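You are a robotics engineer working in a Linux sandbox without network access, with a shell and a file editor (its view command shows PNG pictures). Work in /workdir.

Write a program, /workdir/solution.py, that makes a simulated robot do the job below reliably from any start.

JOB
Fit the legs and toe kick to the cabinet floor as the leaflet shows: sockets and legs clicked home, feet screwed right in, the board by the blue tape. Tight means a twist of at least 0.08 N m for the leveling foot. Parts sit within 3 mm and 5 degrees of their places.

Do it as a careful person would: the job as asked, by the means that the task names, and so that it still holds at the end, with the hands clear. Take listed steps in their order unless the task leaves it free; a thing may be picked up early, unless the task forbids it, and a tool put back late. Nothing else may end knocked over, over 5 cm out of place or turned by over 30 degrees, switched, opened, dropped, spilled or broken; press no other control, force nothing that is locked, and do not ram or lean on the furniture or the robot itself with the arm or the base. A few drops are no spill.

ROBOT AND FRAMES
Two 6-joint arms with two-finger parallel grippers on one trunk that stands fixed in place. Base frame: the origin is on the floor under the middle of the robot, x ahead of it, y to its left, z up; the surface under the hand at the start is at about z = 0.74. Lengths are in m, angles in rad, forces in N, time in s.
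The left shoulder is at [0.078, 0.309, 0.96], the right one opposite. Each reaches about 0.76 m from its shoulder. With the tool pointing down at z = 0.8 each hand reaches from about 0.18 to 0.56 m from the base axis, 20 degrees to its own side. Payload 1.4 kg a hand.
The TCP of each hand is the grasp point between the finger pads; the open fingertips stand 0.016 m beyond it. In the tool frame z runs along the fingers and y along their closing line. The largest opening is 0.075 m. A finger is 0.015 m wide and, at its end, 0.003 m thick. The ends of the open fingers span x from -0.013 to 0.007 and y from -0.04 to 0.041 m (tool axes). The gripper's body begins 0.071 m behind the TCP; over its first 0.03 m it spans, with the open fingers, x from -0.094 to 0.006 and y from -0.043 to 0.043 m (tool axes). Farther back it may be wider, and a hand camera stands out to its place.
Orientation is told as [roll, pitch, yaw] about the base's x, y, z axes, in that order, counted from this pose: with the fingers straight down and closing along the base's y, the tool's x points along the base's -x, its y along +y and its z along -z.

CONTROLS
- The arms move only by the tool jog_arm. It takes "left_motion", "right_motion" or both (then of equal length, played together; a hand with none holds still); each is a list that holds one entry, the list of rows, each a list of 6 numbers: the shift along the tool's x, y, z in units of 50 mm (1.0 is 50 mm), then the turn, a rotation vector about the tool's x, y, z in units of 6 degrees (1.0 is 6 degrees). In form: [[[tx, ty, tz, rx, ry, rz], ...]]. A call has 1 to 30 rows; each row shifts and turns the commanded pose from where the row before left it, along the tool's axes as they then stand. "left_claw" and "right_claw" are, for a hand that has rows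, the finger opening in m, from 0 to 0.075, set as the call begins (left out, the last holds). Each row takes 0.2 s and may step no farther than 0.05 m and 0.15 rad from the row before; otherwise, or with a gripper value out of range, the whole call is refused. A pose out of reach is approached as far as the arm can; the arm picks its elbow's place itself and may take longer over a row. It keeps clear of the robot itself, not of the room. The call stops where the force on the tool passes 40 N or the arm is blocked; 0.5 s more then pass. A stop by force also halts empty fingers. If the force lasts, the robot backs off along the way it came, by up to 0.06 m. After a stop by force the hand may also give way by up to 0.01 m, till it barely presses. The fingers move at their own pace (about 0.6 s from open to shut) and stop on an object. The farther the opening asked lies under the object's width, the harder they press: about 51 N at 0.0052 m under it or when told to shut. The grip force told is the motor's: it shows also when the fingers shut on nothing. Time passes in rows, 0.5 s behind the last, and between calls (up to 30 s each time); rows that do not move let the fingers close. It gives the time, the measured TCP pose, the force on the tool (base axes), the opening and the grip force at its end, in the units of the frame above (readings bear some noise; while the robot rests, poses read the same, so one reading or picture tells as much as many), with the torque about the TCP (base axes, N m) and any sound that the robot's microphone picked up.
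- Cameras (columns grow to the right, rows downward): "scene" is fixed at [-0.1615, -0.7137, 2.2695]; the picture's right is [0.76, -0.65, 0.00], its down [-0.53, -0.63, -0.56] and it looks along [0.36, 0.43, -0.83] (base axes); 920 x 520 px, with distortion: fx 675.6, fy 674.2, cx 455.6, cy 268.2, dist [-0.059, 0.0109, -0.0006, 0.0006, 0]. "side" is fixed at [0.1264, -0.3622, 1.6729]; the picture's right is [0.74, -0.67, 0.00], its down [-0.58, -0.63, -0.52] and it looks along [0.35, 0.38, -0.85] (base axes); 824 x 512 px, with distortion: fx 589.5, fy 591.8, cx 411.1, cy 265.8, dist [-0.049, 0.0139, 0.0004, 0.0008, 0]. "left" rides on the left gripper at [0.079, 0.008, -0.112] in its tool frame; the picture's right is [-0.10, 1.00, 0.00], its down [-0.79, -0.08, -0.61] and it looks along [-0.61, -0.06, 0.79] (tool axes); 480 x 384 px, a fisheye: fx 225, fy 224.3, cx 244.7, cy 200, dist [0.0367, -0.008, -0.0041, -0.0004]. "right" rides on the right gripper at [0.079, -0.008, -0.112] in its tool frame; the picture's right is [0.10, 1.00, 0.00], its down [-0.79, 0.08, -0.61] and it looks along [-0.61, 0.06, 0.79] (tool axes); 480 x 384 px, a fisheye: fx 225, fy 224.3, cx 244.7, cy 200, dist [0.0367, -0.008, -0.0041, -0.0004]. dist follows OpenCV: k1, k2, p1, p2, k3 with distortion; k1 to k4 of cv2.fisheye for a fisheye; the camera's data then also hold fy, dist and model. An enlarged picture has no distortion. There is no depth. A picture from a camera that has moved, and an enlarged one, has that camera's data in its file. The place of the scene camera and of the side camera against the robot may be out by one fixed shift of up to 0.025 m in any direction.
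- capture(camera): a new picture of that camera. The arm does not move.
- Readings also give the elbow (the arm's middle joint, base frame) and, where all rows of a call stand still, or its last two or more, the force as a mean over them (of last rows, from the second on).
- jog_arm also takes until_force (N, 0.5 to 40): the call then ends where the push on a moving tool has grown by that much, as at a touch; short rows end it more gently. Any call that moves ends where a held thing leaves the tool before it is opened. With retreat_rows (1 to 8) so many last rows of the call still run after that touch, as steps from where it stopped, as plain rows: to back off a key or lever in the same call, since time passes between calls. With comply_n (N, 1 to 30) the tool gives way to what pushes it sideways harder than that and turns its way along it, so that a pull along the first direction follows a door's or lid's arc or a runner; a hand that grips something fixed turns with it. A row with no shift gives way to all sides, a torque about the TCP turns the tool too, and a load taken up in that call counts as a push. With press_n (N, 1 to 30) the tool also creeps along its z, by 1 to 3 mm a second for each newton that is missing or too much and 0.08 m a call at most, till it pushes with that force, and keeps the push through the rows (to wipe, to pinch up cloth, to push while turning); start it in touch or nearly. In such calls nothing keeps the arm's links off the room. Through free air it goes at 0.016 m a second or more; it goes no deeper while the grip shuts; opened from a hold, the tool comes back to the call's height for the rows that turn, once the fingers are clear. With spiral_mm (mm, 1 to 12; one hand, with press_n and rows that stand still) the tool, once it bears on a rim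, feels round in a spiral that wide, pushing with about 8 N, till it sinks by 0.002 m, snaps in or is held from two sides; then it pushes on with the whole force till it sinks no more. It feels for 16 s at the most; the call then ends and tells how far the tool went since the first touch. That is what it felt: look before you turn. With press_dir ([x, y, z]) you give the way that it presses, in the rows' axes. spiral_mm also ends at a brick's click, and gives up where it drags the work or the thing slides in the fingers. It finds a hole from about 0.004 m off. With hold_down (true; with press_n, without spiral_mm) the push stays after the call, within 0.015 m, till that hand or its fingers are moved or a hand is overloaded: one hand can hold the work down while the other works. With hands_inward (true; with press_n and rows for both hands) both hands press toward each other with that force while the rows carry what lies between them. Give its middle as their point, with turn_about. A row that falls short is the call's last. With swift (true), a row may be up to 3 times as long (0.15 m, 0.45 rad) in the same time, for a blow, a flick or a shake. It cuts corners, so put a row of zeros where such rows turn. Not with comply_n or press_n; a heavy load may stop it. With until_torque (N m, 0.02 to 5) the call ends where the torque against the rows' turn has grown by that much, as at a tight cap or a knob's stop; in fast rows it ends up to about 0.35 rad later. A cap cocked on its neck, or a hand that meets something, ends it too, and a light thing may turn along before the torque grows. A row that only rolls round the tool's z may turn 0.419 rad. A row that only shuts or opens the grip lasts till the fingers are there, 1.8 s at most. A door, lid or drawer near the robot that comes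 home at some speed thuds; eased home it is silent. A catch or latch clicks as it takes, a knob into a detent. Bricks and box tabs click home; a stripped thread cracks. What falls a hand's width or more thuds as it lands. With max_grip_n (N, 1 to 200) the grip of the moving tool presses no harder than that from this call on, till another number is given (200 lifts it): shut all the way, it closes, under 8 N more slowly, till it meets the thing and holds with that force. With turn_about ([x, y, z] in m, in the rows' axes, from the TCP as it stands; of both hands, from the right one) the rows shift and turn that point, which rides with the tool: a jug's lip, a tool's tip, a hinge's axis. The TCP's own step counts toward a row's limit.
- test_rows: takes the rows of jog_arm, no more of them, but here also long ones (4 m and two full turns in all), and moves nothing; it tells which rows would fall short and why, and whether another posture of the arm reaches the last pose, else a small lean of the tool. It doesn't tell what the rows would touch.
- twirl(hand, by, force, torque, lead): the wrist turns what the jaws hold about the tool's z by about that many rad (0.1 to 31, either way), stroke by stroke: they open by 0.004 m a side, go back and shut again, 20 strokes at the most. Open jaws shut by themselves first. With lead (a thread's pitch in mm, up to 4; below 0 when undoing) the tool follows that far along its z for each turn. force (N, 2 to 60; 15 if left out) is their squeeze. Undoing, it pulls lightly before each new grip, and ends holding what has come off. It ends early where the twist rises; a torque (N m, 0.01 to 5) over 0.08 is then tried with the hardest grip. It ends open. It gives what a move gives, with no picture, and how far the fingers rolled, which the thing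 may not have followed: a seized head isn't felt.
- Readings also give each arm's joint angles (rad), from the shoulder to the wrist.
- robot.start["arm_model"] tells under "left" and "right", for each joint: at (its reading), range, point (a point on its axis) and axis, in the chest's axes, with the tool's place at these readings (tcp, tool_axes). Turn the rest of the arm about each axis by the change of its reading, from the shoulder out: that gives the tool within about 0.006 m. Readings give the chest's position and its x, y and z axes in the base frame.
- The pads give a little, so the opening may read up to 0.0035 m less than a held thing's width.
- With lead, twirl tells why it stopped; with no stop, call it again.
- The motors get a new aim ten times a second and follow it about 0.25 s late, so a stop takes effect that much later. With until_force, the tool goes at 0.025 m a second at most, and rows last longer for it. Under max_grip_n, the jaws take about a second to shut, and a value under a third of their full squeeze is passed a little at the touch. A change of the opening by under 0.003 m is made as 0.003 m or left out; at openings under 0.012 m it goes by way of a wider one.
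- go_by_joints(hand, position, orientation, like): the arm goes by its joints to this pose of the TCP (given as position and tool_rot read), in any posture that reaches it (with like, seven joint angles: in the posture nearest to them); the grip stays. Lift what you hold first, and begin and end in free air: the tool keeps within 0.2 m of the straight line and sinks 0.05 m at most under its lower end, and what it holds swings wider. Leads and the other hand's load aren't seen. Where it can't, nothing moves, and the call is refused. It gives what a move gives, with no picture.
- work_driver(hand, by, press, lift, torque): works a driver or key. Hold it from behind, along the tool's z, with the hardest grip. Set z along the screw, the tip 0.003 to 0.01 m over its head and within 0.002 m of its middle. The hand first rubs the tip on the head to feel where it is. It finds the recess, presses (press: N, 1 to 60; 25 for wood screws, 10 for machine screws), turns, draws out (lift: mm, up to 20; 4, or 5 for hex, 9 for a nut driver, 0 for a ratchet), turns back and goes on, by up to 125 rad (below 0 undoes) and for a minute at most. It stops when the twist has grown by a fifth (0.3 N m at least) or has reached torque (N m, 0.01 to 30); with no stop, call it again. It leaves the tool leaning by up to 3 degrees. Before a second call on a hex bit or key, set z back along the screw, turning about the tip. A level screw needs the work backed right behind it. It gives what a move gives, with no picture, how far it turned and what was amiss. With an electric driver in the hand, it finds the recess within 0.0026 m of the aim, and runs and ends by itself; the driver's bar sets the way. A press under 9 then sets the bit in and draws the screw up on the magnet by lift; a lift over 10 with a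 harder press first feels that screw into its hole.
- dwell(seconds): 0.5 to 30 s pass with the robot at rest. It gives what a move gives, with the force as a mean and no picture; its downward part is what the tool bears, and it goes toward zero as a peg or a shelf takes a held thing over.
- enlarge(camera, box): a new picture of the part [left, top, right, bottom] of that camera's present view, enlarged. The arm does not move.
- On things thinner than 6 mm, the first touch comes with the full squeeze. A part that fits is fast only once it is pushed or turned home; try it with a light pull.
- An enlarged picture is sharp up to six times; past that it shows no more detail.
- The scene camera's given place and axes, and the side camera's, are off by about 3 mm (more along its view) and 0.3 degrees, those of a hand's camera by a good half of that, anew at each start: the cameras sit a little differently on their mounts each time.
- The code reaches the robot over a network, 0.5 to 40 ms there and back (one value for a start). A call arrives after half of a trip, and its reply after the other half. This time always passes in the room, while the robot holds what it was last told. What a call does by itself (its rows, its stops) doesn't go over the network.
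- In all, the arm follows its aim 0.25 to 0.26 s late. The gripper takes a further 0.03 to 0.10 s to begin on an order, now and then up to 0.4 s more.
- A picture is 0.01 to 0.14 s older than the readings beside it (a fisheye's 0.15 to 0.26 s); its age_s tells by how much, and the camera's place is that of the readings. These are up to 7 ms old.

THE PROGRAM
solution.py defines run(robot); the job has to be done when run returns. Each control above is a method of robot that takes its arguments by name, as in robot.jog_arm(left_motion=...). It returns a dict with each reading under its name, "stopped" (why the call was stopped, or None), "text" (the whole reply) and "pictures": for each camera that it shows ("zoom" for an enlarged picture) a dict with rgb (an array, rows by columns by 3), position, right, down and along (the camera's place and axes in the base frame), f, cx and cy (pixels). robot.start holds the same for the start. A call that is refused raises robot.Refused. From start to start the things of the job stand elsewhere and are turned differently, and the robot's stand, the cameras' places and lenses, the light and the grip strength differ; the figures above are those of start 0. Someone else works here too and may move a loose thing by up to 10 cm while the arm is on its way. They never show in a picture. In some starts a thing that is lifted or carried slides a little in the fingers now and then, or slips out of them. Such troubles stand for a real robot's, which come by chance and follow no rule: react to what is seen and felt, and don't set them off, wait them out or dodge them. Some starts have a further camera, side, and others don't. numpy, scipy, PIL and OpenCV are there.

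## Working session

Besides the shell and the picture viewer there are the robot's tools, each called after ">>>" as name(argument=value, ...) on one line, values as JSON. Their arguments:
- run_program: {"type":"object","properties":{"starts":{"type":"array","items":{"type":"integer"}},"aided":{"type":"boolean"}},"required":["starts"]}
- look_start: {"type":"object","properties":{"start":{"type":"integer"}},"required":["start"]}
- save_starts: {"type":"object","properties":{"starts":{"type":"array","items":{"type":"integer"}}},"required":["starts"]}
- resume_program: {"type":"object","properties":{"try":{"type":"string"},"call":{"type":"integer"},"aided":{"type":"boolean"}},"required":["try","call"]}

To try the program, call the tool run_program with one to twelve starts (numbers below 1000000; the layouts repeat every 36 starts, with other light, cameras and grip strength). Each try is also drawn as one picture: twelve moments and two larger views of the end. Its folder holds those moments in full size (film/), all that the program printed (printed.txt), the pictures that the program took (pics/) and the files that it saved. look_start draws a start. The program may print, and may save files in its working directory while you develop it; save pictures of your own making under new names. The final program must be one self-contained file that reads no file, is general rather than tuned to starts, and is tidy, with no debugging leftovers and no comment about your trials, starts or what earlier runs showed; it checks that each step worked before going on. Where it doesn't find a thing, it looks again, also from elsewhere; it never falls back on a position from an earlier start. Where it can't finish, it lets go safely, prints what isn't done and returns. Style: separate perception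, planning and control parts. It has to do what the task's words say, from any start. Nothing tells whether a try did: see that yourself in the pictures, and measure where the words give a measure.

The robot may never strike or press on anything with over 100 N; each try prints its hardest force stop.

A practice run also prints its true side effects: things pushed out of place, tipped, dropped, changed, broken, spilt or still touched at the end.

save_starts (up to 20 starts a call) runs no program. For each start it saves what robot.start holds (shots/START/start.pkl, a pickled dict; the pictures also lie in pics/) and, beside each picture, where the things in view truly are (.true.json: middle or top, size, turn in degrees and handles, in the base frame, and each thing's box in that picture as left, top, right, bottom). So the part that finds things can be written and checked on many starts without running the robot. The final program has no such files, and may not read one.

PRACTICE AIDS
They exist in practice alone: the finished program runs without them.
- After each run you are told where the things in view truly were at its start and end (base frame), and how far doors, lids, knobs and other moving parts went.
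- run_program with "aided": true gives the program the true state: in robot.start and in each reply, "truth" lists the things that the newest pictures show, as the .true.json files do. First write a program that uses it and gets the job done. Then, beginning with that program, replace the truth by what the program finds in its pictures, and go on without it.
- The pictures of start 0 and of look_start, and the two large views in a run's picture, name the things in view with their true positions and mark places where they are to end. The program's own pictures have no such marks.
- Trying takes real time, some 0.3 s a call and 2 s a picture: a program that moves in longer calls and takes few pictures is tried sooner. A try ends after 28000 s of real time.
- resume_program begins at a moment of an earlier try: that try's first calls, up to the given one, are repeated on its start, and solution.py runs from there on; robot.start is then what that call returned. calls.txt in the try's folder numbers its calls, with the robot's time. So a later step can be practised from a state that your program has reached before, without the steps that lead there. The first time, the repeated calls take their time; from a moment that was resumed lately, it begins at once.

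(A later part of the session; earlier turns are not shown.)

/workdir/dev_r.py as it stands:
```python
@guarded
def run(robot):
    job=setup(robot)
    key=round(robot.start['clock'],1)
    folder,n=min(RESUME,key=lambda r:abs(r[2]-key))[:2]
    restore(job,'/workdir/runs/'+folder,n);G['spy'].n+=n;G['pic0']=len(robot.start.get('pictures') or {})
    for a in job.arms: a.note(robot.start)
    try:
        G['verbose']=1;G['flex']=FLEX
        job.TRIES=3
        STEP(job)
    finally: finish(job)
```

```bash
cd /workdir && ls && wc src/*.py && cat mk.sh dv.sh go.sh lg.sh && cat dev_1.py && ls runs | tail -30
```

```text
__pycache__
b1.py
b2.py
b3.py
b3_0.pkl
b3_1.pkl
b4.py
b5.py
bev.pkl
c1.py
c2.py
c3.py
c4.py
c5.py
cal.pkl
cal2.pkl
dev_1.py
dev_2.py
dev_b.py
dev_c.py
dev_f.py
dev_head.py
dev_k.py
dev_lean.py
dev_main.py
dev_r.py
dev_s.py
dev_survey.py
dev_t.py
dev_x.py
dev_y.py
devcam.py
devexp.py
devkin.py
devlib.py
dv.sh
e1.py
e2.py
ed.py
go.sh
lg.sh
lib_truth.py
log.txt
m0.txt
m1.txt
mk.sh
mock.py
mont.py
pics
runs
shots
show_truth.py
sol.py
solution.py
src
src_bak1
src_bak10
src_bak11
src_bak12
src_bak13
src_bak14
src_bak2
src_bak3
src_bak4
src_bak5
src_bak6
src_bak7
src_bak8
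src_bak9
start0
t1.py
t2.py
t3.py
t4.py
t5.py
t6.py
t7.py
t8.py
t9.py
u1.py
u2.py
u3.py
u4.py
u5.py
u6.py
u7.py
u8.py
u9.py
v
w0.py
w1.py
w2.py
w3.py
w4.py
w5.py
w6.py
w7.py
x1.py
x10.py
x11.py
x12.py
x13.py
x14.py
x15.py
x16.py
x17.py
x18.py
x19.py
x2.py
x20.py
x21.py
x22.py
x23.py
x24.py
x25.py
x26.py
x27.py
x28.py
x29.py
x3.py
x30.py
x31.py
x32.py
x33.py
x34.py
x35.py
x4.py
x40.py
x41.py
x42.py
x43.py
x44.py
x45.py
x46.py
x47.py
x5.py
x6.py
x7.py
x8.py
x9.py
y1.py
y2.py
z1.py
z2.py
z3.py
z4.py
z5.py
   477   3327  23989 src/a_base.py
   457   3219  26491 src/b_see.py
   512   4148  31671 src/c_plan.py
   304   1882  16375 src/d_act.py
   423   2871  25597 src/e_job.py
   530   3196  27521 src/f_fit.py
   168    673   7094 src/g_job.py
  2871  19316 158738 total
#!/bin/bash
cd /workdir; cat src/[a-g]_*.py > sol.py
#!/bin/bash
cd /workdir; ./mk.sh; cat sol.py dev_head.py dev_main.py $1 > solution.py; python -c "import solution"
#!/bin/bash
cd /workdir; cat dev_f.py dev_x.py dev_r.py > dev_y.py; ./dv.sh dev_y.py
#!/bin/bash
# lg.sh run from to [see]
f=$(ls -d /workdir/runs/$1*|head -1)/log.txt
if [ -z "$4" ]; then awk -v a=$2 -v b=$3 '$1>=a && $1<=b' $f | grep -v -e " see " -e "CHECKP" -e back_off; else awk -v a=$2 -v b=$3 '$1>=a && $1<=b' $f; fi | sed -E 's/^ *([0-9]+) +[0-9.]+ +/\1 /; s/the force on the tool changed.*\| None/force/; s/^([0-9]+) ! .*(force)/\1 !\2/; s/ +/ /g; s/F\[ /F[/' | sed -E "s/socket\(/s(/g; s/leg\(/l(/g; s/foot\(/f(/g; s/clip\(/c(/g; s/cabinet floor/panel/; s/height_of_load/hgt/" | cut -c1-150
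@guarded
def run(robot):
    job=setup(robot)
    try:
        if job.persist(job.prepare):
            for t in job.world.loose: log(brief(t),t.ends_known)
            log('panel',mm(place_of(job.world.panel.pose)),'%.1f'%(yaw_of(job.world.panel.pose)/DEG))
            G['verbose']=1;checkpoint(job,'room')
            if job.persist(job.make_room): job.work()
        if not job.persist(job.withdraw): job.give_up()
        job.report()
    finally: finish(job)
052_start80
052_start82
052_start84
052_start87
052_start89
052_start90
052_start91
052_start93
053_start87
054_start87
055_start87
056_start87
057_start108
057_start129
057_start136
057_start43
057_start59
057_start60
058_start110
058_start113
058_start115
058_start116
058_start125
058_start144
058_start165
058_start172
058_start48
058_start55
058_start71
058_start95
```

```bash
cd /workdir && cat src/a_base.py
```

```text
"""Fit four sockets, two clips, four legs, four feet and the toe kick board to a cabinet floor.

The file has five parts: geometry and models, perception, planning, control, and the job itself.
Lengths are in metres and angles in radians; a pose is a 4 x 4 matrix in the base frame.
"""
import itertools
from contextlib import contextmanager, suppress
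from dataclasses import dataclass
from functools import cached_property

import cv2
import numpy as np
from scipy.ndimage import gaussian_filter1d
from scipy.optimize import least_squares
from scipy.spatial.transform import Rotation

# ======================================================================================
# Geometry and models
# ======================================================================================

MM = 0.001
DEG = np.pi / 180
UP = np.array([0.0, 0.0, 1.0])
TABLE_Z = 0.74
PANEL_Z = 0.758


class Setback(Exception):
    """A step did not work out; it may be tried again."""


def unit(vectors):
    return vectors / (np.linalg.norm(vectors, axis=-1, keepdims=True) + 1e-12)


def wrap(angle):
    return (angle + np.pi) % (2 * np.pi) - np.pi


def shift(x=0.0, y=0.0, z=0.0):
    """Translation, or a stack of them."""
    offset = np.stack(np.broadcast_arrays(x, y, z), -1)
    poses = np.tile(np.eye(4), offset.shape[:-1] + (1, 1))
    poses[..., :3, 3] = offset
    return poses


def turn(axis, angle):
    """Rotation about the axis 'x', 'y' or 'z', or a stack of them."""
    i, j = {"x": (1, 2), "y": (2, 0), "z": (0, 1)}[axis]
    poses = np.tile(np.eye(4), np.shape(angle) + (1, 1))
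    poses[..., i, i] = poses[..., j, j] = np.cos(angle)
    poses[..., j, i] = np.sin(angle)
    poses[..., i, j] = -np.sin(angle)
    return poses


FINGERS_DOWN = turn("y", np.pi)
inverse = np.linalg.inv


def apply(pose, points):
    return points @ np.swapaxes(pose[..., :3, :3], -1, -2) + (pose[:3, 3] if pose.ndim == 2 else pose[..., None, :3, 3])


def place_of(pose):
    return pose[..., :3, 3]


def yaw_of(pose):
    return np.arctan2(pose[1, 0], pose[0, 0])


def rotation_vector(matrix):
    return Rotation.from_matrix(matrix[..., :3, :3]).as_rotvec()


def moved(pose, twist, pivot=None):
    """The pose turned by twist[3:] about the pivot (its own origin if none) and shifted by twist[:3]."""
    pivot = place_of(pose) if pivot is None else pivot
    motion = np.eye(4)
    motion[:3, :3] = Rotation.from_rotvec(twist[3:]).as_matrix()
    motion[:3, 3] = pivot + twist[:3] - motion[:3, :3] @ pivot
    return motion @ pose


def twist_between(start, end):
    """The twist for which moved(start, twist) is end."""
    return np.concatenate([place_of(end) - place_of(start), rotation_vector(end @ inverse(start))], -1)


def between(start, end, length, angle):
    """Evenly spaced poses after the start and up to the end, no farther apart than the length and the angle."""
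    twist = twist_between(start, end)
    count = 1 + int(max(np.linalg.norm(twist[:3]) / length, np.linalg.norm(twist[3:]) / angle))
    return [moved(start, twist * (k + 1) / count) for k in range(count)]


def turn_between(start, end):
    """The shortest rotation vector that takes one direction to another."""
    axis = np.cross(start, end)
    return unit(axis) * np.arctan2(np.linalg.norm(axis), start @ end)


def lean_of(pose, other=np.eye(4)):
    """The angle between the z axes of two poses."""
    return np.arccos(np.clip(pose[:3, 2] @ other[:3, 2], -1, 1))


def level(pose, height):
    """The upright pose with the same place and heading, at the given height."""
    return shift(pose[0, 3], pose[1, 3], height) @ turn("z", yaw_of(pose))


class Solid:
    """A box, or the upright cylinder that fits into it; given in millimetres."""

    def __init__(self, x, y, z, round_=False):
        low, high = np.array([x, y, z], float).T * MM
        self.middle, self.half, self.round = (low + high) / 2, (high - low) / 2, round_

    def distance(self, points):
        """Signed distance of points from the surface."""
        over = np.abs(points - self.middle)
        if self.round:
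            over = [np.hypot(over[..., 0], over[..., 1]) - self.half[0], over[..., 2] - self.half[2]]
        else:
            over = [over[..., i] - self.half[i] for i in range(3)]
        return np.sqrt(sum(np.maximum(o, 0) ** 2 for o in over)) + np.minimum(np.maximum.reduce(over), 0)

    def entry(self, eye, rays, shrink):
        """Multiple of each ray at which it enters the solid; infinite where it misses."""
        eye, half = eye - self.middle, self.half - shrink
        rays = np.where(np.abs(rays) < 1e-9, 1e-9, rays)
        near, far = (-np.sign(rays) * half - eye) / rays, (np.sign(rays) * half - eye) / rays
        if self.round:
            square, along = (rays[:, :2] ** 2).sum(1), rays[:, :2] @ eye[:2]
            root = along ** 2 - square * (eye[:2] @ eye[:2] - half[0] ** 2)
            reach = np.sign(root) * np.sqrt(np.abs(root))
            near[:, 0], far[:, 0] = (-along - reach) / square, (-along + reach) / square
        near, far = near.max(1), far.min(1)
        return np.where((near < far) & (far > 0), near, np.inf)

    def corners(self):
        if self.round:
            ring = circle(self.half[0] / MM, 0, 24)[:, :3]
            return np.vstack([ring - self.half * UP, ring + self.half * UP]) + self.middle
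        return self.middle + self.half * np.array(list(itertools.product((-1, 1), repeat=3)))

    def edges(self, spacing):
        """Points along the sharp edges, each with its tangent."""
        if self.round:
            radius = self.half[0] / MM
            return np.vstack([circle(radius, (self.middle[2] + side * self.half[2]) / MM, int(6.3 * radius / spacing))
                              for side in (-1, 1)])
        return np.vstack([line(a / MM, b / MM, spacing) for a, b in itertools.combinations(self.corners(), 2)
                          if np.count_nonzero(a - b) == 1 and np.linalg.norm(a - b) > 8 * MM])


def cylinder(radius, bottom, top):
    return Solid((-radius, radius), (-radius, radius), (bottom, top), round_=True)


def circle(radius, height, count, middle=(0, 0)):
    """Rows of point and tangent, anticlockwise round a level circle given in millimetres."""
    angle = (np.arange(count) + 0.5) * 2 * np.pi / count
    cos, sin = np.cos(angle), np.sin(angle)
    points = np.c_[middle[0] + radius * cos, middle[1] + radius * sin, np.full(count, height)]
    return np.c_[points * MM, -sin, cos, np.zeros(count)]


def line(start, end, spacing):
    """Rows of point and tangent along a straight edge given in millimetres."""
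    start, span = np.array(start, float), np.subtract(end, start)
    count = max(2, int(np.linalg.norm(span) / spacing))
    points = start + (np.arange(count)[:, None] + 0.5) / count * span
    return np.c_[points * MM, np.tile(unit(span), (count, 1))]


def rectangle(x, y, spacing, z=0):
    corners = [(x[0], y[0], z), (x[1], y[0], z), (x[1], y[1], z), (x[0], y[1], z)]
    return np.vstack([line(corners[i - 1], corners[i], spacing) for i in range(4)])


def reverse(edges):
    return edges * [1, 1, 1, -1, -1, -1]


class Shape:
    """A kind of thing: its solids, the edges that a camera sees on it and how it may come to rest.

    Each tint weighs the logarithms of red, green and blue so that the thing stands out from some
    background. A flat shape is seen by its marks alone, which have the thing on their left.
    Besides upright, it may rest in the attitudes that a tilt and a spin before it give, in degrees.
    The grain is how closely its edges can be expected to fit a picture, in millimetres.
    """

    def __init__(self, name, solids, tints=(0, 0, 0), marks=(), spacing=3.0, flat=False, rests=(), grain=0.35):
        self.name, self.solids, self.flat, self.grain = name, solids, flat, grain * MM
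        self.tints, self.spacing = np.array(tints, np.float32, ndmin=2), spacing
        self.rests = [turn("y", tilt * DEG) @ turn("z", spin * DEG) for tilt, spin in [(0, 0), *rests]]
        self.edges = np.vstack(list(marks) + ([] if flat else [solid.edges(spacing) for solid in solids]))
        self.corners = np.vstack([solid.corners() for solid in solids])
        self.middle = (self.corners.min(0) + self.corners.max(0)) / 2
        self.radius = np.linalg.norm(self.corners - self.middle, axis=1).max()
        self.round = all(solid.round for solid in solids)
        if solids[0].round:
            self.middle = self.middle * UP

    def distance(self, points):
        return np.minimum.reduce([solid.distance(points) for solid in self.solids])

    def entry(self, eye, rays, shrink=0.0):
        return np.minimum.reduce([solid.entry(eye, rays, shrink) for solid in self.solids])

    def contrast(self, change):
        """How well a change of the colours' logarithms suits a step from the background onto this shape."""
        return (change @ self.tints.T).max(-1)

    def resting(self, spot, support, rest, yaw=0.0):
        """The pose in which it rests in that attitude on a level support, with its middle over the spot."""
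        pose = turn("z", yaw) @ rest
        return shift(*(spot[:2] - apply(pose, self.middle)[:2]), support - apply(pose, self.corners)[:, 2].min()) @ pose


# Holes in the panel's frame: x along its length, y toward the blue tape, z up from its top face.
HOLES = {"left tape-side": (-155, 78), "right tape-side": (155, 78), "left plain": (-155, -78), "right plain": (155, -78)}
CLIP_HOLES = [name for name, (_, y) in HOLES.items() if y > 0]
DARK = [(-0.4, -0.4, -0.4), (-1.2, -0.3, 0.7)]

PANEL = Shape("cabinet floor", [Solid((-205, 205), (-135, 135), (-18, 0))], [(0.6, 0, 1.4), (-2, 0, 2)], flat=True, marks=[
    *[rectangle((-205, 205), (-135, 135), 5, z) for z in (0, -18)], reverse(rectangle((-100, 100), (75, 99), 5)),
    *[reverse(circle(7.4, 0, 14, hole)) for hole in HOLES.values()]])
SOCKET = Shape("socket", [cylinder(21, 18, 42.8), cylinder(27, 13.8, 18), cylinder(7, 0.7, 13.8)], DARK,
               [circle(16.4, 42.4, 30)], rests=[(32, 0), (103, 0), (180, 0)])
LEG = Shape("leg", [cylinder(16, 0.8, 79.2)], DARK, [circle(11.3, 79.2, 24)], rests=[(90, 0)])  # its upper end is the open one
LEG_FLIPPED = shift(0, 0, 80 * MM) @ turn("x", np.pi)
FOOT = Shape("foot", [cylinder(25.3, 25, 37.8), cylinder(10.9, 0.8, 25)], [(-3, 0, 3), (-3, -1.5, 3)],
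             [circle(15.7, 38, 30)], rests=[(60, 0), (180, 0)])
CLIP = Shape("clip", [cylinder(25.5, 0, 18)] + [Solid((-12, 12), y, (0, top)) for y, top in [
    ((27.2, 48.5), 4), ((27.2, 31.2), 24), ((44.5, 48.5), 24), ((27.2, 28), 30.2), ((47.7, 48.5), 30.2)]],
    (4, -4, 0), [circle(21.5, 18, 40)], rests=[(90, -17), (90, -163), (167, 90), (90, -90)])
CLIP_RING, CLIP_CHANNEL = Shape("ring", CLIP.solids[:1], CLIP.tints), Shape("channel", CLIP.solids[1:], CLIP.tints)
BOARD = Shape("board", [Solid((-205, 205), (-6, 6), (0, 88))], (6, -9.6, 3.6), spacing=6, grain=0.7, marks=[
    line((x, *start), (x, *end), spacing) for x in (-205, 205) for start, end, spacing in [
        ((-6, 0), (-6, 88), 5), ((6, 0), (6, 88), 5), ((-6, 0), (6, 0), 1.2), ((-6, 88), (6, 88), 1.2)]])
LEAFLET = Shape("leaflet", [Solid((-215, 215), (-25, 305), (-110, 6))], (0.6, 0, 1.4), [rectangle((-210, 210), (0, 297), 6)], 6, flat=True)
LEAFLET_LEAN = shift(0, 0, 18 * MM) @ turn("x", 61 * DEG)
RACK = Shape("rack", [Solid((-19, 19), (-175, 175), (0, 15))], spacing=99)
ROBOT_BEAM = Shape("robot", [Solid((-100, 155), (-420, 420), (770, 865)), Solid((-100, 40), (-60, 60), (770, 1600))], spacing=999)

# Height of each part's origin over the panel when it is home, and how deep it goes into what takes it.
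HOME_HEIGHT = {SOCKET: -13 * MM, CLIP: 5 * MM, LEG: 5 * MM, FOOT: 61 * MM, BOARD: 9 * MM}
DEPTH = {SOCKET: 13 * MM, CLIP: 25 * MM, LEG: 25 * MM, FOOT: 24 * MM, BOARD: 27 * MM}
PLACES = {SOCKET: list(HOLES), CLIP: CLIP_HOLES, LEG: list(HOLES), FOOT: list(HOLES), BOARD: [None]}  # in the leaflet's order
CLICKING = (SOCKET, LEG)
RECEIVER = {CLIP: SOCKET, LEG: SOCKET, FOOT: LEG}
TIPS = {BOARD: np.array([(-0.155, 0, 0), (0.155, 0, 0)])}  # the points that go in first, where that is not the origin
RACK_SPAN = 536 * MM  # between the two strips in which sockets and feet are laid out
CHANNEL = 37.8 * MM  # from the middle of a clip's ring to the middle of its channel
CLIP_LEAD = 3 * DEG  # a clip is set this far anticlockwise of its home, since tightening the foot takes it along
THREAD_LENGTH, THREAD_PITCH = 9 * MM, 3 * MM
FOOT_WIDTH, FOOT_GRIP = 50.5 * MM, 31.5 * MM  # of the rim by which a foot is turned, and its height on the foot


@dataclass(eq=False)
class Thing:
    shape: Shape
    pose: np.ndarray
    ends_known: bool = True  # false for a leg that may lie the other way round

    @property
    def middle(self):
        return apply(self.pose, self.shape.middle)

    def sunk_into(self, home):
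        """Whether it stands in that home, if not all the way down."""
        x, y, z = place_of(inverse(home) @ self.pose)
        return np.hypot(x, y) < 6 * MM and z < DEPTH[self.shape] - 3 * MM and lean_of(self.pose, home) < 7 * DEG


class World:
    """What the robot believes to be where."""

    def __init__(self):
        self.panel = None
        self.panel_origin = None  # where it lay at first
        self.loose = []
        self.fitted = {}  # (shape, hole) -> Thing; the board has no hole
        self.last_seen = None  # where a part that has gone astray was last seen
        self.turned = dict.fromkeys(HOLES, 0.0)  # how far each foot has been turned
        self.tight = set()  # the holes whose feet are tight
        self.screwed = set()  # those at which, besides, any clip stands right
        self.fixtures = [Thing(ROBOT_BEAM, np.eye(4))]
        self.ground = TABLE_Z + 0.09  # the hands stay over this height until the table has been looked over

    def things(self, without=()):
        every = self.fixtures + self.loose + list(self.fitted.values()) + ([self.panel] if self.panel else [])
        return [thing for thing in every if thing not in without]

    @contextmanager
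    def hands_over(self, height):
        """Keep the hands that far over the table, on which things may stand unknown."""
        ground, self.ground = self.ground, max(self.ground, TABLE_Z + height)
        try:
            yield
        finally:
            self.ground = ground

    def lose(self, thing):
        """Strike a thing off, to be looked for again."""
        self.loose = [other for other in self.loose if other is not thing]
        self.last_seen = thing.middle

    def unfit(self, shape, hole):
        """Note that a part is not home, though it should still be at its place."""
        self.loose.append(self.fitted.pop((shape, hole)))

    def at_hand(self, shape):
        return [thing for thing in self.loose if thing.shape is shape]

    def missing(self, shape):
        """How many parts of a shape are not accounted for."""
        return len(PLACES[shape]) - sum(thing.shape is shape for thing in self.things())

    def home(self, shape, hole):
        """The pose in which a part is to end."""
        x, y = np.array(HOLES[hole]) * MM if hole else (0.0, HOLES[CLIP_HOLES[0]][1] * MM + CHANNEL)
        return self.panel.pose @ shift(x, y, HOME_HEIGHT[shape])

    def move_panel(self, pose):
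        for thing in self.fitted.values():
            thing.pose = pose @ inverse(self.panel.pose) @ thing.pose
        self.panel.pose = pose

    def support(self, spot):
        """Height of the surface under a spot."""
        local = apply(inverse(level(self.panel.pose, PANEL_Z)), np.r_[spot[:2], PANEL_Z])
        return PANEL_Z if PANEL.distance(local) < 1e-6 else TABLE_Z


# The hand in its tool frame, in millimetres: a finger's outline as x, z and thickness, and the body.
FINGER = np.array([(-6, 16, 3), (7, 16, 3), (7, -10, 8), (-28, -10, 8), (-50, -35, 19), (7, -50, 26), (-70, -47, 26),
                   (-95, -55, 26), (-95, -72, 26), (7, -72, 26)]) * MM
HAND_BODY = Solid((-95, 9), (-50, 50), (-125, -66))
FINGER_BALLS = np.array([(-4.5, 14.5, 1.5), (5.5, 14.5, 1.5), (4.5, 5, 2.5), (-12, 5, 2.5), (3.5, -7, 3.5), (-21, -7, 3.5),
                         (1, -20, 6), (-14, -20, 6), (-29, -20, 6), (-3, -36, 10), (-21, -36, 10), (-38, -36, 10),
                         (-5, -55, 12), (-27, -55, 12), (-50, -55, 12), (-70, -58, 11), (-87, -62, 8)]) * MM
BODY_BALLS = np.array([(x, y, -78, 14) for x in (-6, -31, -56, -81) for y in (-31, 0, 31)] + [
    (-44, 0, -110, 34), (-44, 0, -140, 34), (-44, 0, -170, 42), (-84, 0, -101, 16), (10, 0, -126, 12), (35, 0, -126, 12),
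    (60, 0, -126, 12), (88, 4, -123, 16), (88, -4, -123, 16)]) * MM
HAND = Shape("hand", [HAND_BODY, Solid((-40, 9), (-18, 18), (-66, 16)), Solid((-85, 105), (-30, 30), (-170, -100))], spacing=99)
LINK = Shape("link", [Solid((-42, 42), (-42, 42), (-42, 42))], spacing=99)
WIDEST = 0.075
FINGERTIP = np.array([0, 0, 16]) * MM
SHUT_TIPS = np.array(list(itertools.product((-6, 7), (-3, 3), (16,)))) * MM


def hand_balls(opening):
    """Rows of x, y, z and radius that fill out the hand."""
    x, z, radius = FINGER_BALLS.T
    return np.vstack([np.c_[x, side * (opening / 2 + radius), z, radius] for side in (-1, 1)] + [BODY_BALLS])


class Linkage:
    """An arm's geometry, and how its true joints and camera differ from those that are read."""

    SHOULDER_Z, SHOULDER_OUT, UPPER, LOWER, BEND, WRIST = 0.96, 0.02, 0.264, 0.25224, 0.24017, 0.0741
    TOOL = np.array([0.0439, 0.0, 0.1663])
    LOW = np.array([-2.583, -1.536, BEND + 0.12, -1.536, 0.035, -2.059])
    HIGH = np.array([3.019, 2.059, 2.97, 1.536, 3.107, 2.059])
    FOLD = np.array([0, -0.49, 1, -0.51, 0, 0])  # bends the elbow so that the hand draws straight in
    # Radians by which each joint gives under a newton metre: in its motor, and in its link, where no reading shows it.
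    MOTOR_GIVE = 1 / np.array([400, 350, 350, 13, 13, 13])
    MOST_GIVE = 0.33  # the robot takes a wrist that gives more than this for blocked
    LINK_GIVE = np.array([1, 1, 1, 0, 0, 0]) / 1000
    # Expected size of the errors: joint zeros, sag of two joints, a shift of the whole, the camera's mount.
    ERROR_SIZE = np.r_[np.array([0.7, 0.8, 0.8, 4, 3, 3.5, 0.6, 0.6]) * DEG, np.array([25, 15, 12, 1.7, 1.7, 1.7]) * MM, [0.17 * DEG] * 3]
    USUAL = np.array([0.3, 0.6, 1.75, 0.8, np.pi / 2, 0.3])  # in such a posture they nearly cancel at the fingers

    def __init__(self, side):
        self.sense = {"left": -1, "right": 1}[side]
        self.base = np.array([0.06, -0.3 * self.sense, self.SHOULDER_Z])
        self.errors = np.zeros(len(self.ERROR_SIZE))

    def joint_places(self, joints):
        """Elbow, wrist, and the joint that carries the hand."""
        yaw, upper, elbow, wrist = np.moveaxis(joints, -1, 0)[:4]
        slope = np.stack([upper, upper + elbow - self.BEND, upper + elbow + wrist], -1)
        lengths = np.array([self.UPPER, self.LOWER, self.WRIST])
        out, up = self.SHOULDER_OUT + np.cumsum(lengths * np.sin(slope), -1), np.cumsum(lengths * np.cos(slope), -1)
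        yaw = self.sense * yaw[..., None]
        return self.base + np.stack([out * np.cos(yaw), out * np.sin(yaw), up], -1)

    def forward(self, joints):
        yaw, upper, elbow, wrist, swing, roll = np.moveaxis(joints, -1, 0)
        pose = (turn("z", self.sense * yaw) @ turn("y", upper + elbow + wrist - np.pi)
                @ turn("x", self.sense * (np.pi / 2 - swing)) @ turn("z", -self.sense * roll) @ FINGERS_DOWN)
        pose[..., :3, 3] = self.joint_places(joints)[..., 2, :] + pose[..., :3, :3] @ self.TOOL
        return pose

    def backward(self, pose):
        """Joint angles for a tool pose; past its reach the elbow's angle goes below its range."""
        centre = place_of(pose) - pose[..., :3, :3] @ self.TOOL - self.base
        yaw = np.arctan2(centre[..., 1], centre[..., 0])
        local = turn("z", -yaw) @ pose @ FINGERS_DOWN
        slope = np.arctan2(local[..., 0, 2], local[..., 2, 2]) + np.pi
        out = np.hypot(centre[..., 0], centre[..., 1]) - self.SHOULDER_OUT - self.WRIST * np.sin(slope)
        up = centre[..., 2] - self.WRIST * np.cos(slope)
        cosine = (out ** 2 + up ** 2 - self.UPPER ** 2 - self.LOWER ** 2) / (2 * self.UPPER * self.LOWER)
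        bend = np.arccos(np.clip(cosine, -1, 1)) - np.maximum(cosine - 1, 0)
        upper = np.arctan2(out, up) - np.arctan2(self.LOWER * np.sin(bend), self.UPPER + self.LOWER * np.cos(bend))
        swing = np.pi / 2 + self.sense * np.arcsin(np.clip(local[..., 1, 2], -1, 1))
        roll = -self.sense * np.arctan2(local[..., 1, 0], local[..., 1, 1])
        return np.stack([self.sense * yaw, upper, bend + self.BEND, slope - upper - bend - self.BEND, swing, roll], -1)

    def jacobian(self, joints):
        """Columns of the tool's twist for a unit turn of each joint."""
        return twist_between(self.forward(joints), self.forward(joints + 1e-5 * np.eye(6))).T / 1e-5

    def within_reach(self, pose):
        """The pose, or else the nearest one that the joints' ranges allow."""
        joints = self.backward(pose)
        if self.slack(joints) > 0:
            return pose
        low = self.low(joints)
        fit = least_squares(lambda angles: twist_between(self.forward(angles), pose) * [1, 1, 1, 0.2, 0.2, 0.2],
                            np.clip(joints, low + 0.01, self.HIGH - 0.01), bounds=(low, self.HIGH), max_nfev=20)
        return self.forward(fit.x)

    def torques(self, joints, push, point):
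        """The joints' torques with which the hand pushes so at a point of its tool frame."""
        poses = self.true_pose(joints[..., None, :] + 1e-5 * np.eye(7, 6))
        places = place_of(poses) + np.einsum("...jab,...b->...ja", poses[..., :3, :3], point)
        return (places[..., :6, :] - places[..., 6:, :]) @ push / 1e-5

    def room(self, joints, senses):
        """How far each joint's aim may lead in that sense."""
        return np.minimum(np.where(senses > 0, self.HIGH - joints, joints - self.LOW) - 0.01, self.MOST_GIVE)

    def joint_error(self, joints):
        error = np.zeros(joints.shape) + self.errors[:6]
        forearm = np.sin(joints[..., 1] + joints[..., 2] - self.BEND)
        error[..., 1] += self.errors[6] * (np.sin(joints[..., 1]) + 0.6 * forearm)
        error[..., 2] += self.errors[7] * forearm
        return error

    def straightest(self, joints):
        """The elbow's bend at which the arm reaches farthest: the greater its errors that way, the sooner it falls short."""
        outward = unit(self.joint_places(joints)[..., 1, :] - self.base)
        return np.sqrt(np.abs(outward @ self.errors[8:11]) / 0.135)[..., None]

    def true_pose(self, joints):
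        """Where the tool is when the joints read so."""
        bend = joints[..., 2:3] - self.BEND
        fold = np.sqrt(bend ** 2 + self.straightest(joints) ** 4 / (bend ** 2 + 0.05)) - np.abs(bend)
        return shift(*self.errors[8:11]) @ self.forward(joints + self.joint_error(joints) + fold * self.FOLD)

    def read_joints(self, pose):
        """What the joints read when the tool is truly there."""
        joints = self.backward(shift(*-self.errors[8:11]) @ pose)
        joints = joints - self.joint_error(joints)
        folded = joints[..., 2:3] - self.BEND
        half = (np.maximum(folded, 0) ** 2 + 0.05) / 2
        bend = np.sqrt(np.maximum(half + np.sqrt(np.maximum(half ** 2 - self.straightest(joints) ** 4, 0)) - 0.05, 0))
        return joints + np.minimum(bend - folded, 0) * self.FOLD

    def camera_pose(self, joints, mount):
        return self.true_pose(joints) @ moved(mount, self.errors[11:])

    def low(self, joints):
        """The lower ends of the joints' useful ranges near that posture."""
        return np.maximum(self.LOW, np.where(self.FOLD == 1, self.BEND + self.straightest(joints), -np.inf))

    def slack(self, joints):
        """How far the nearest joint is from the end of its range."""
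        return np.minimum(joints - self.low(joints), self.HIGH - joints).min(-1)
```

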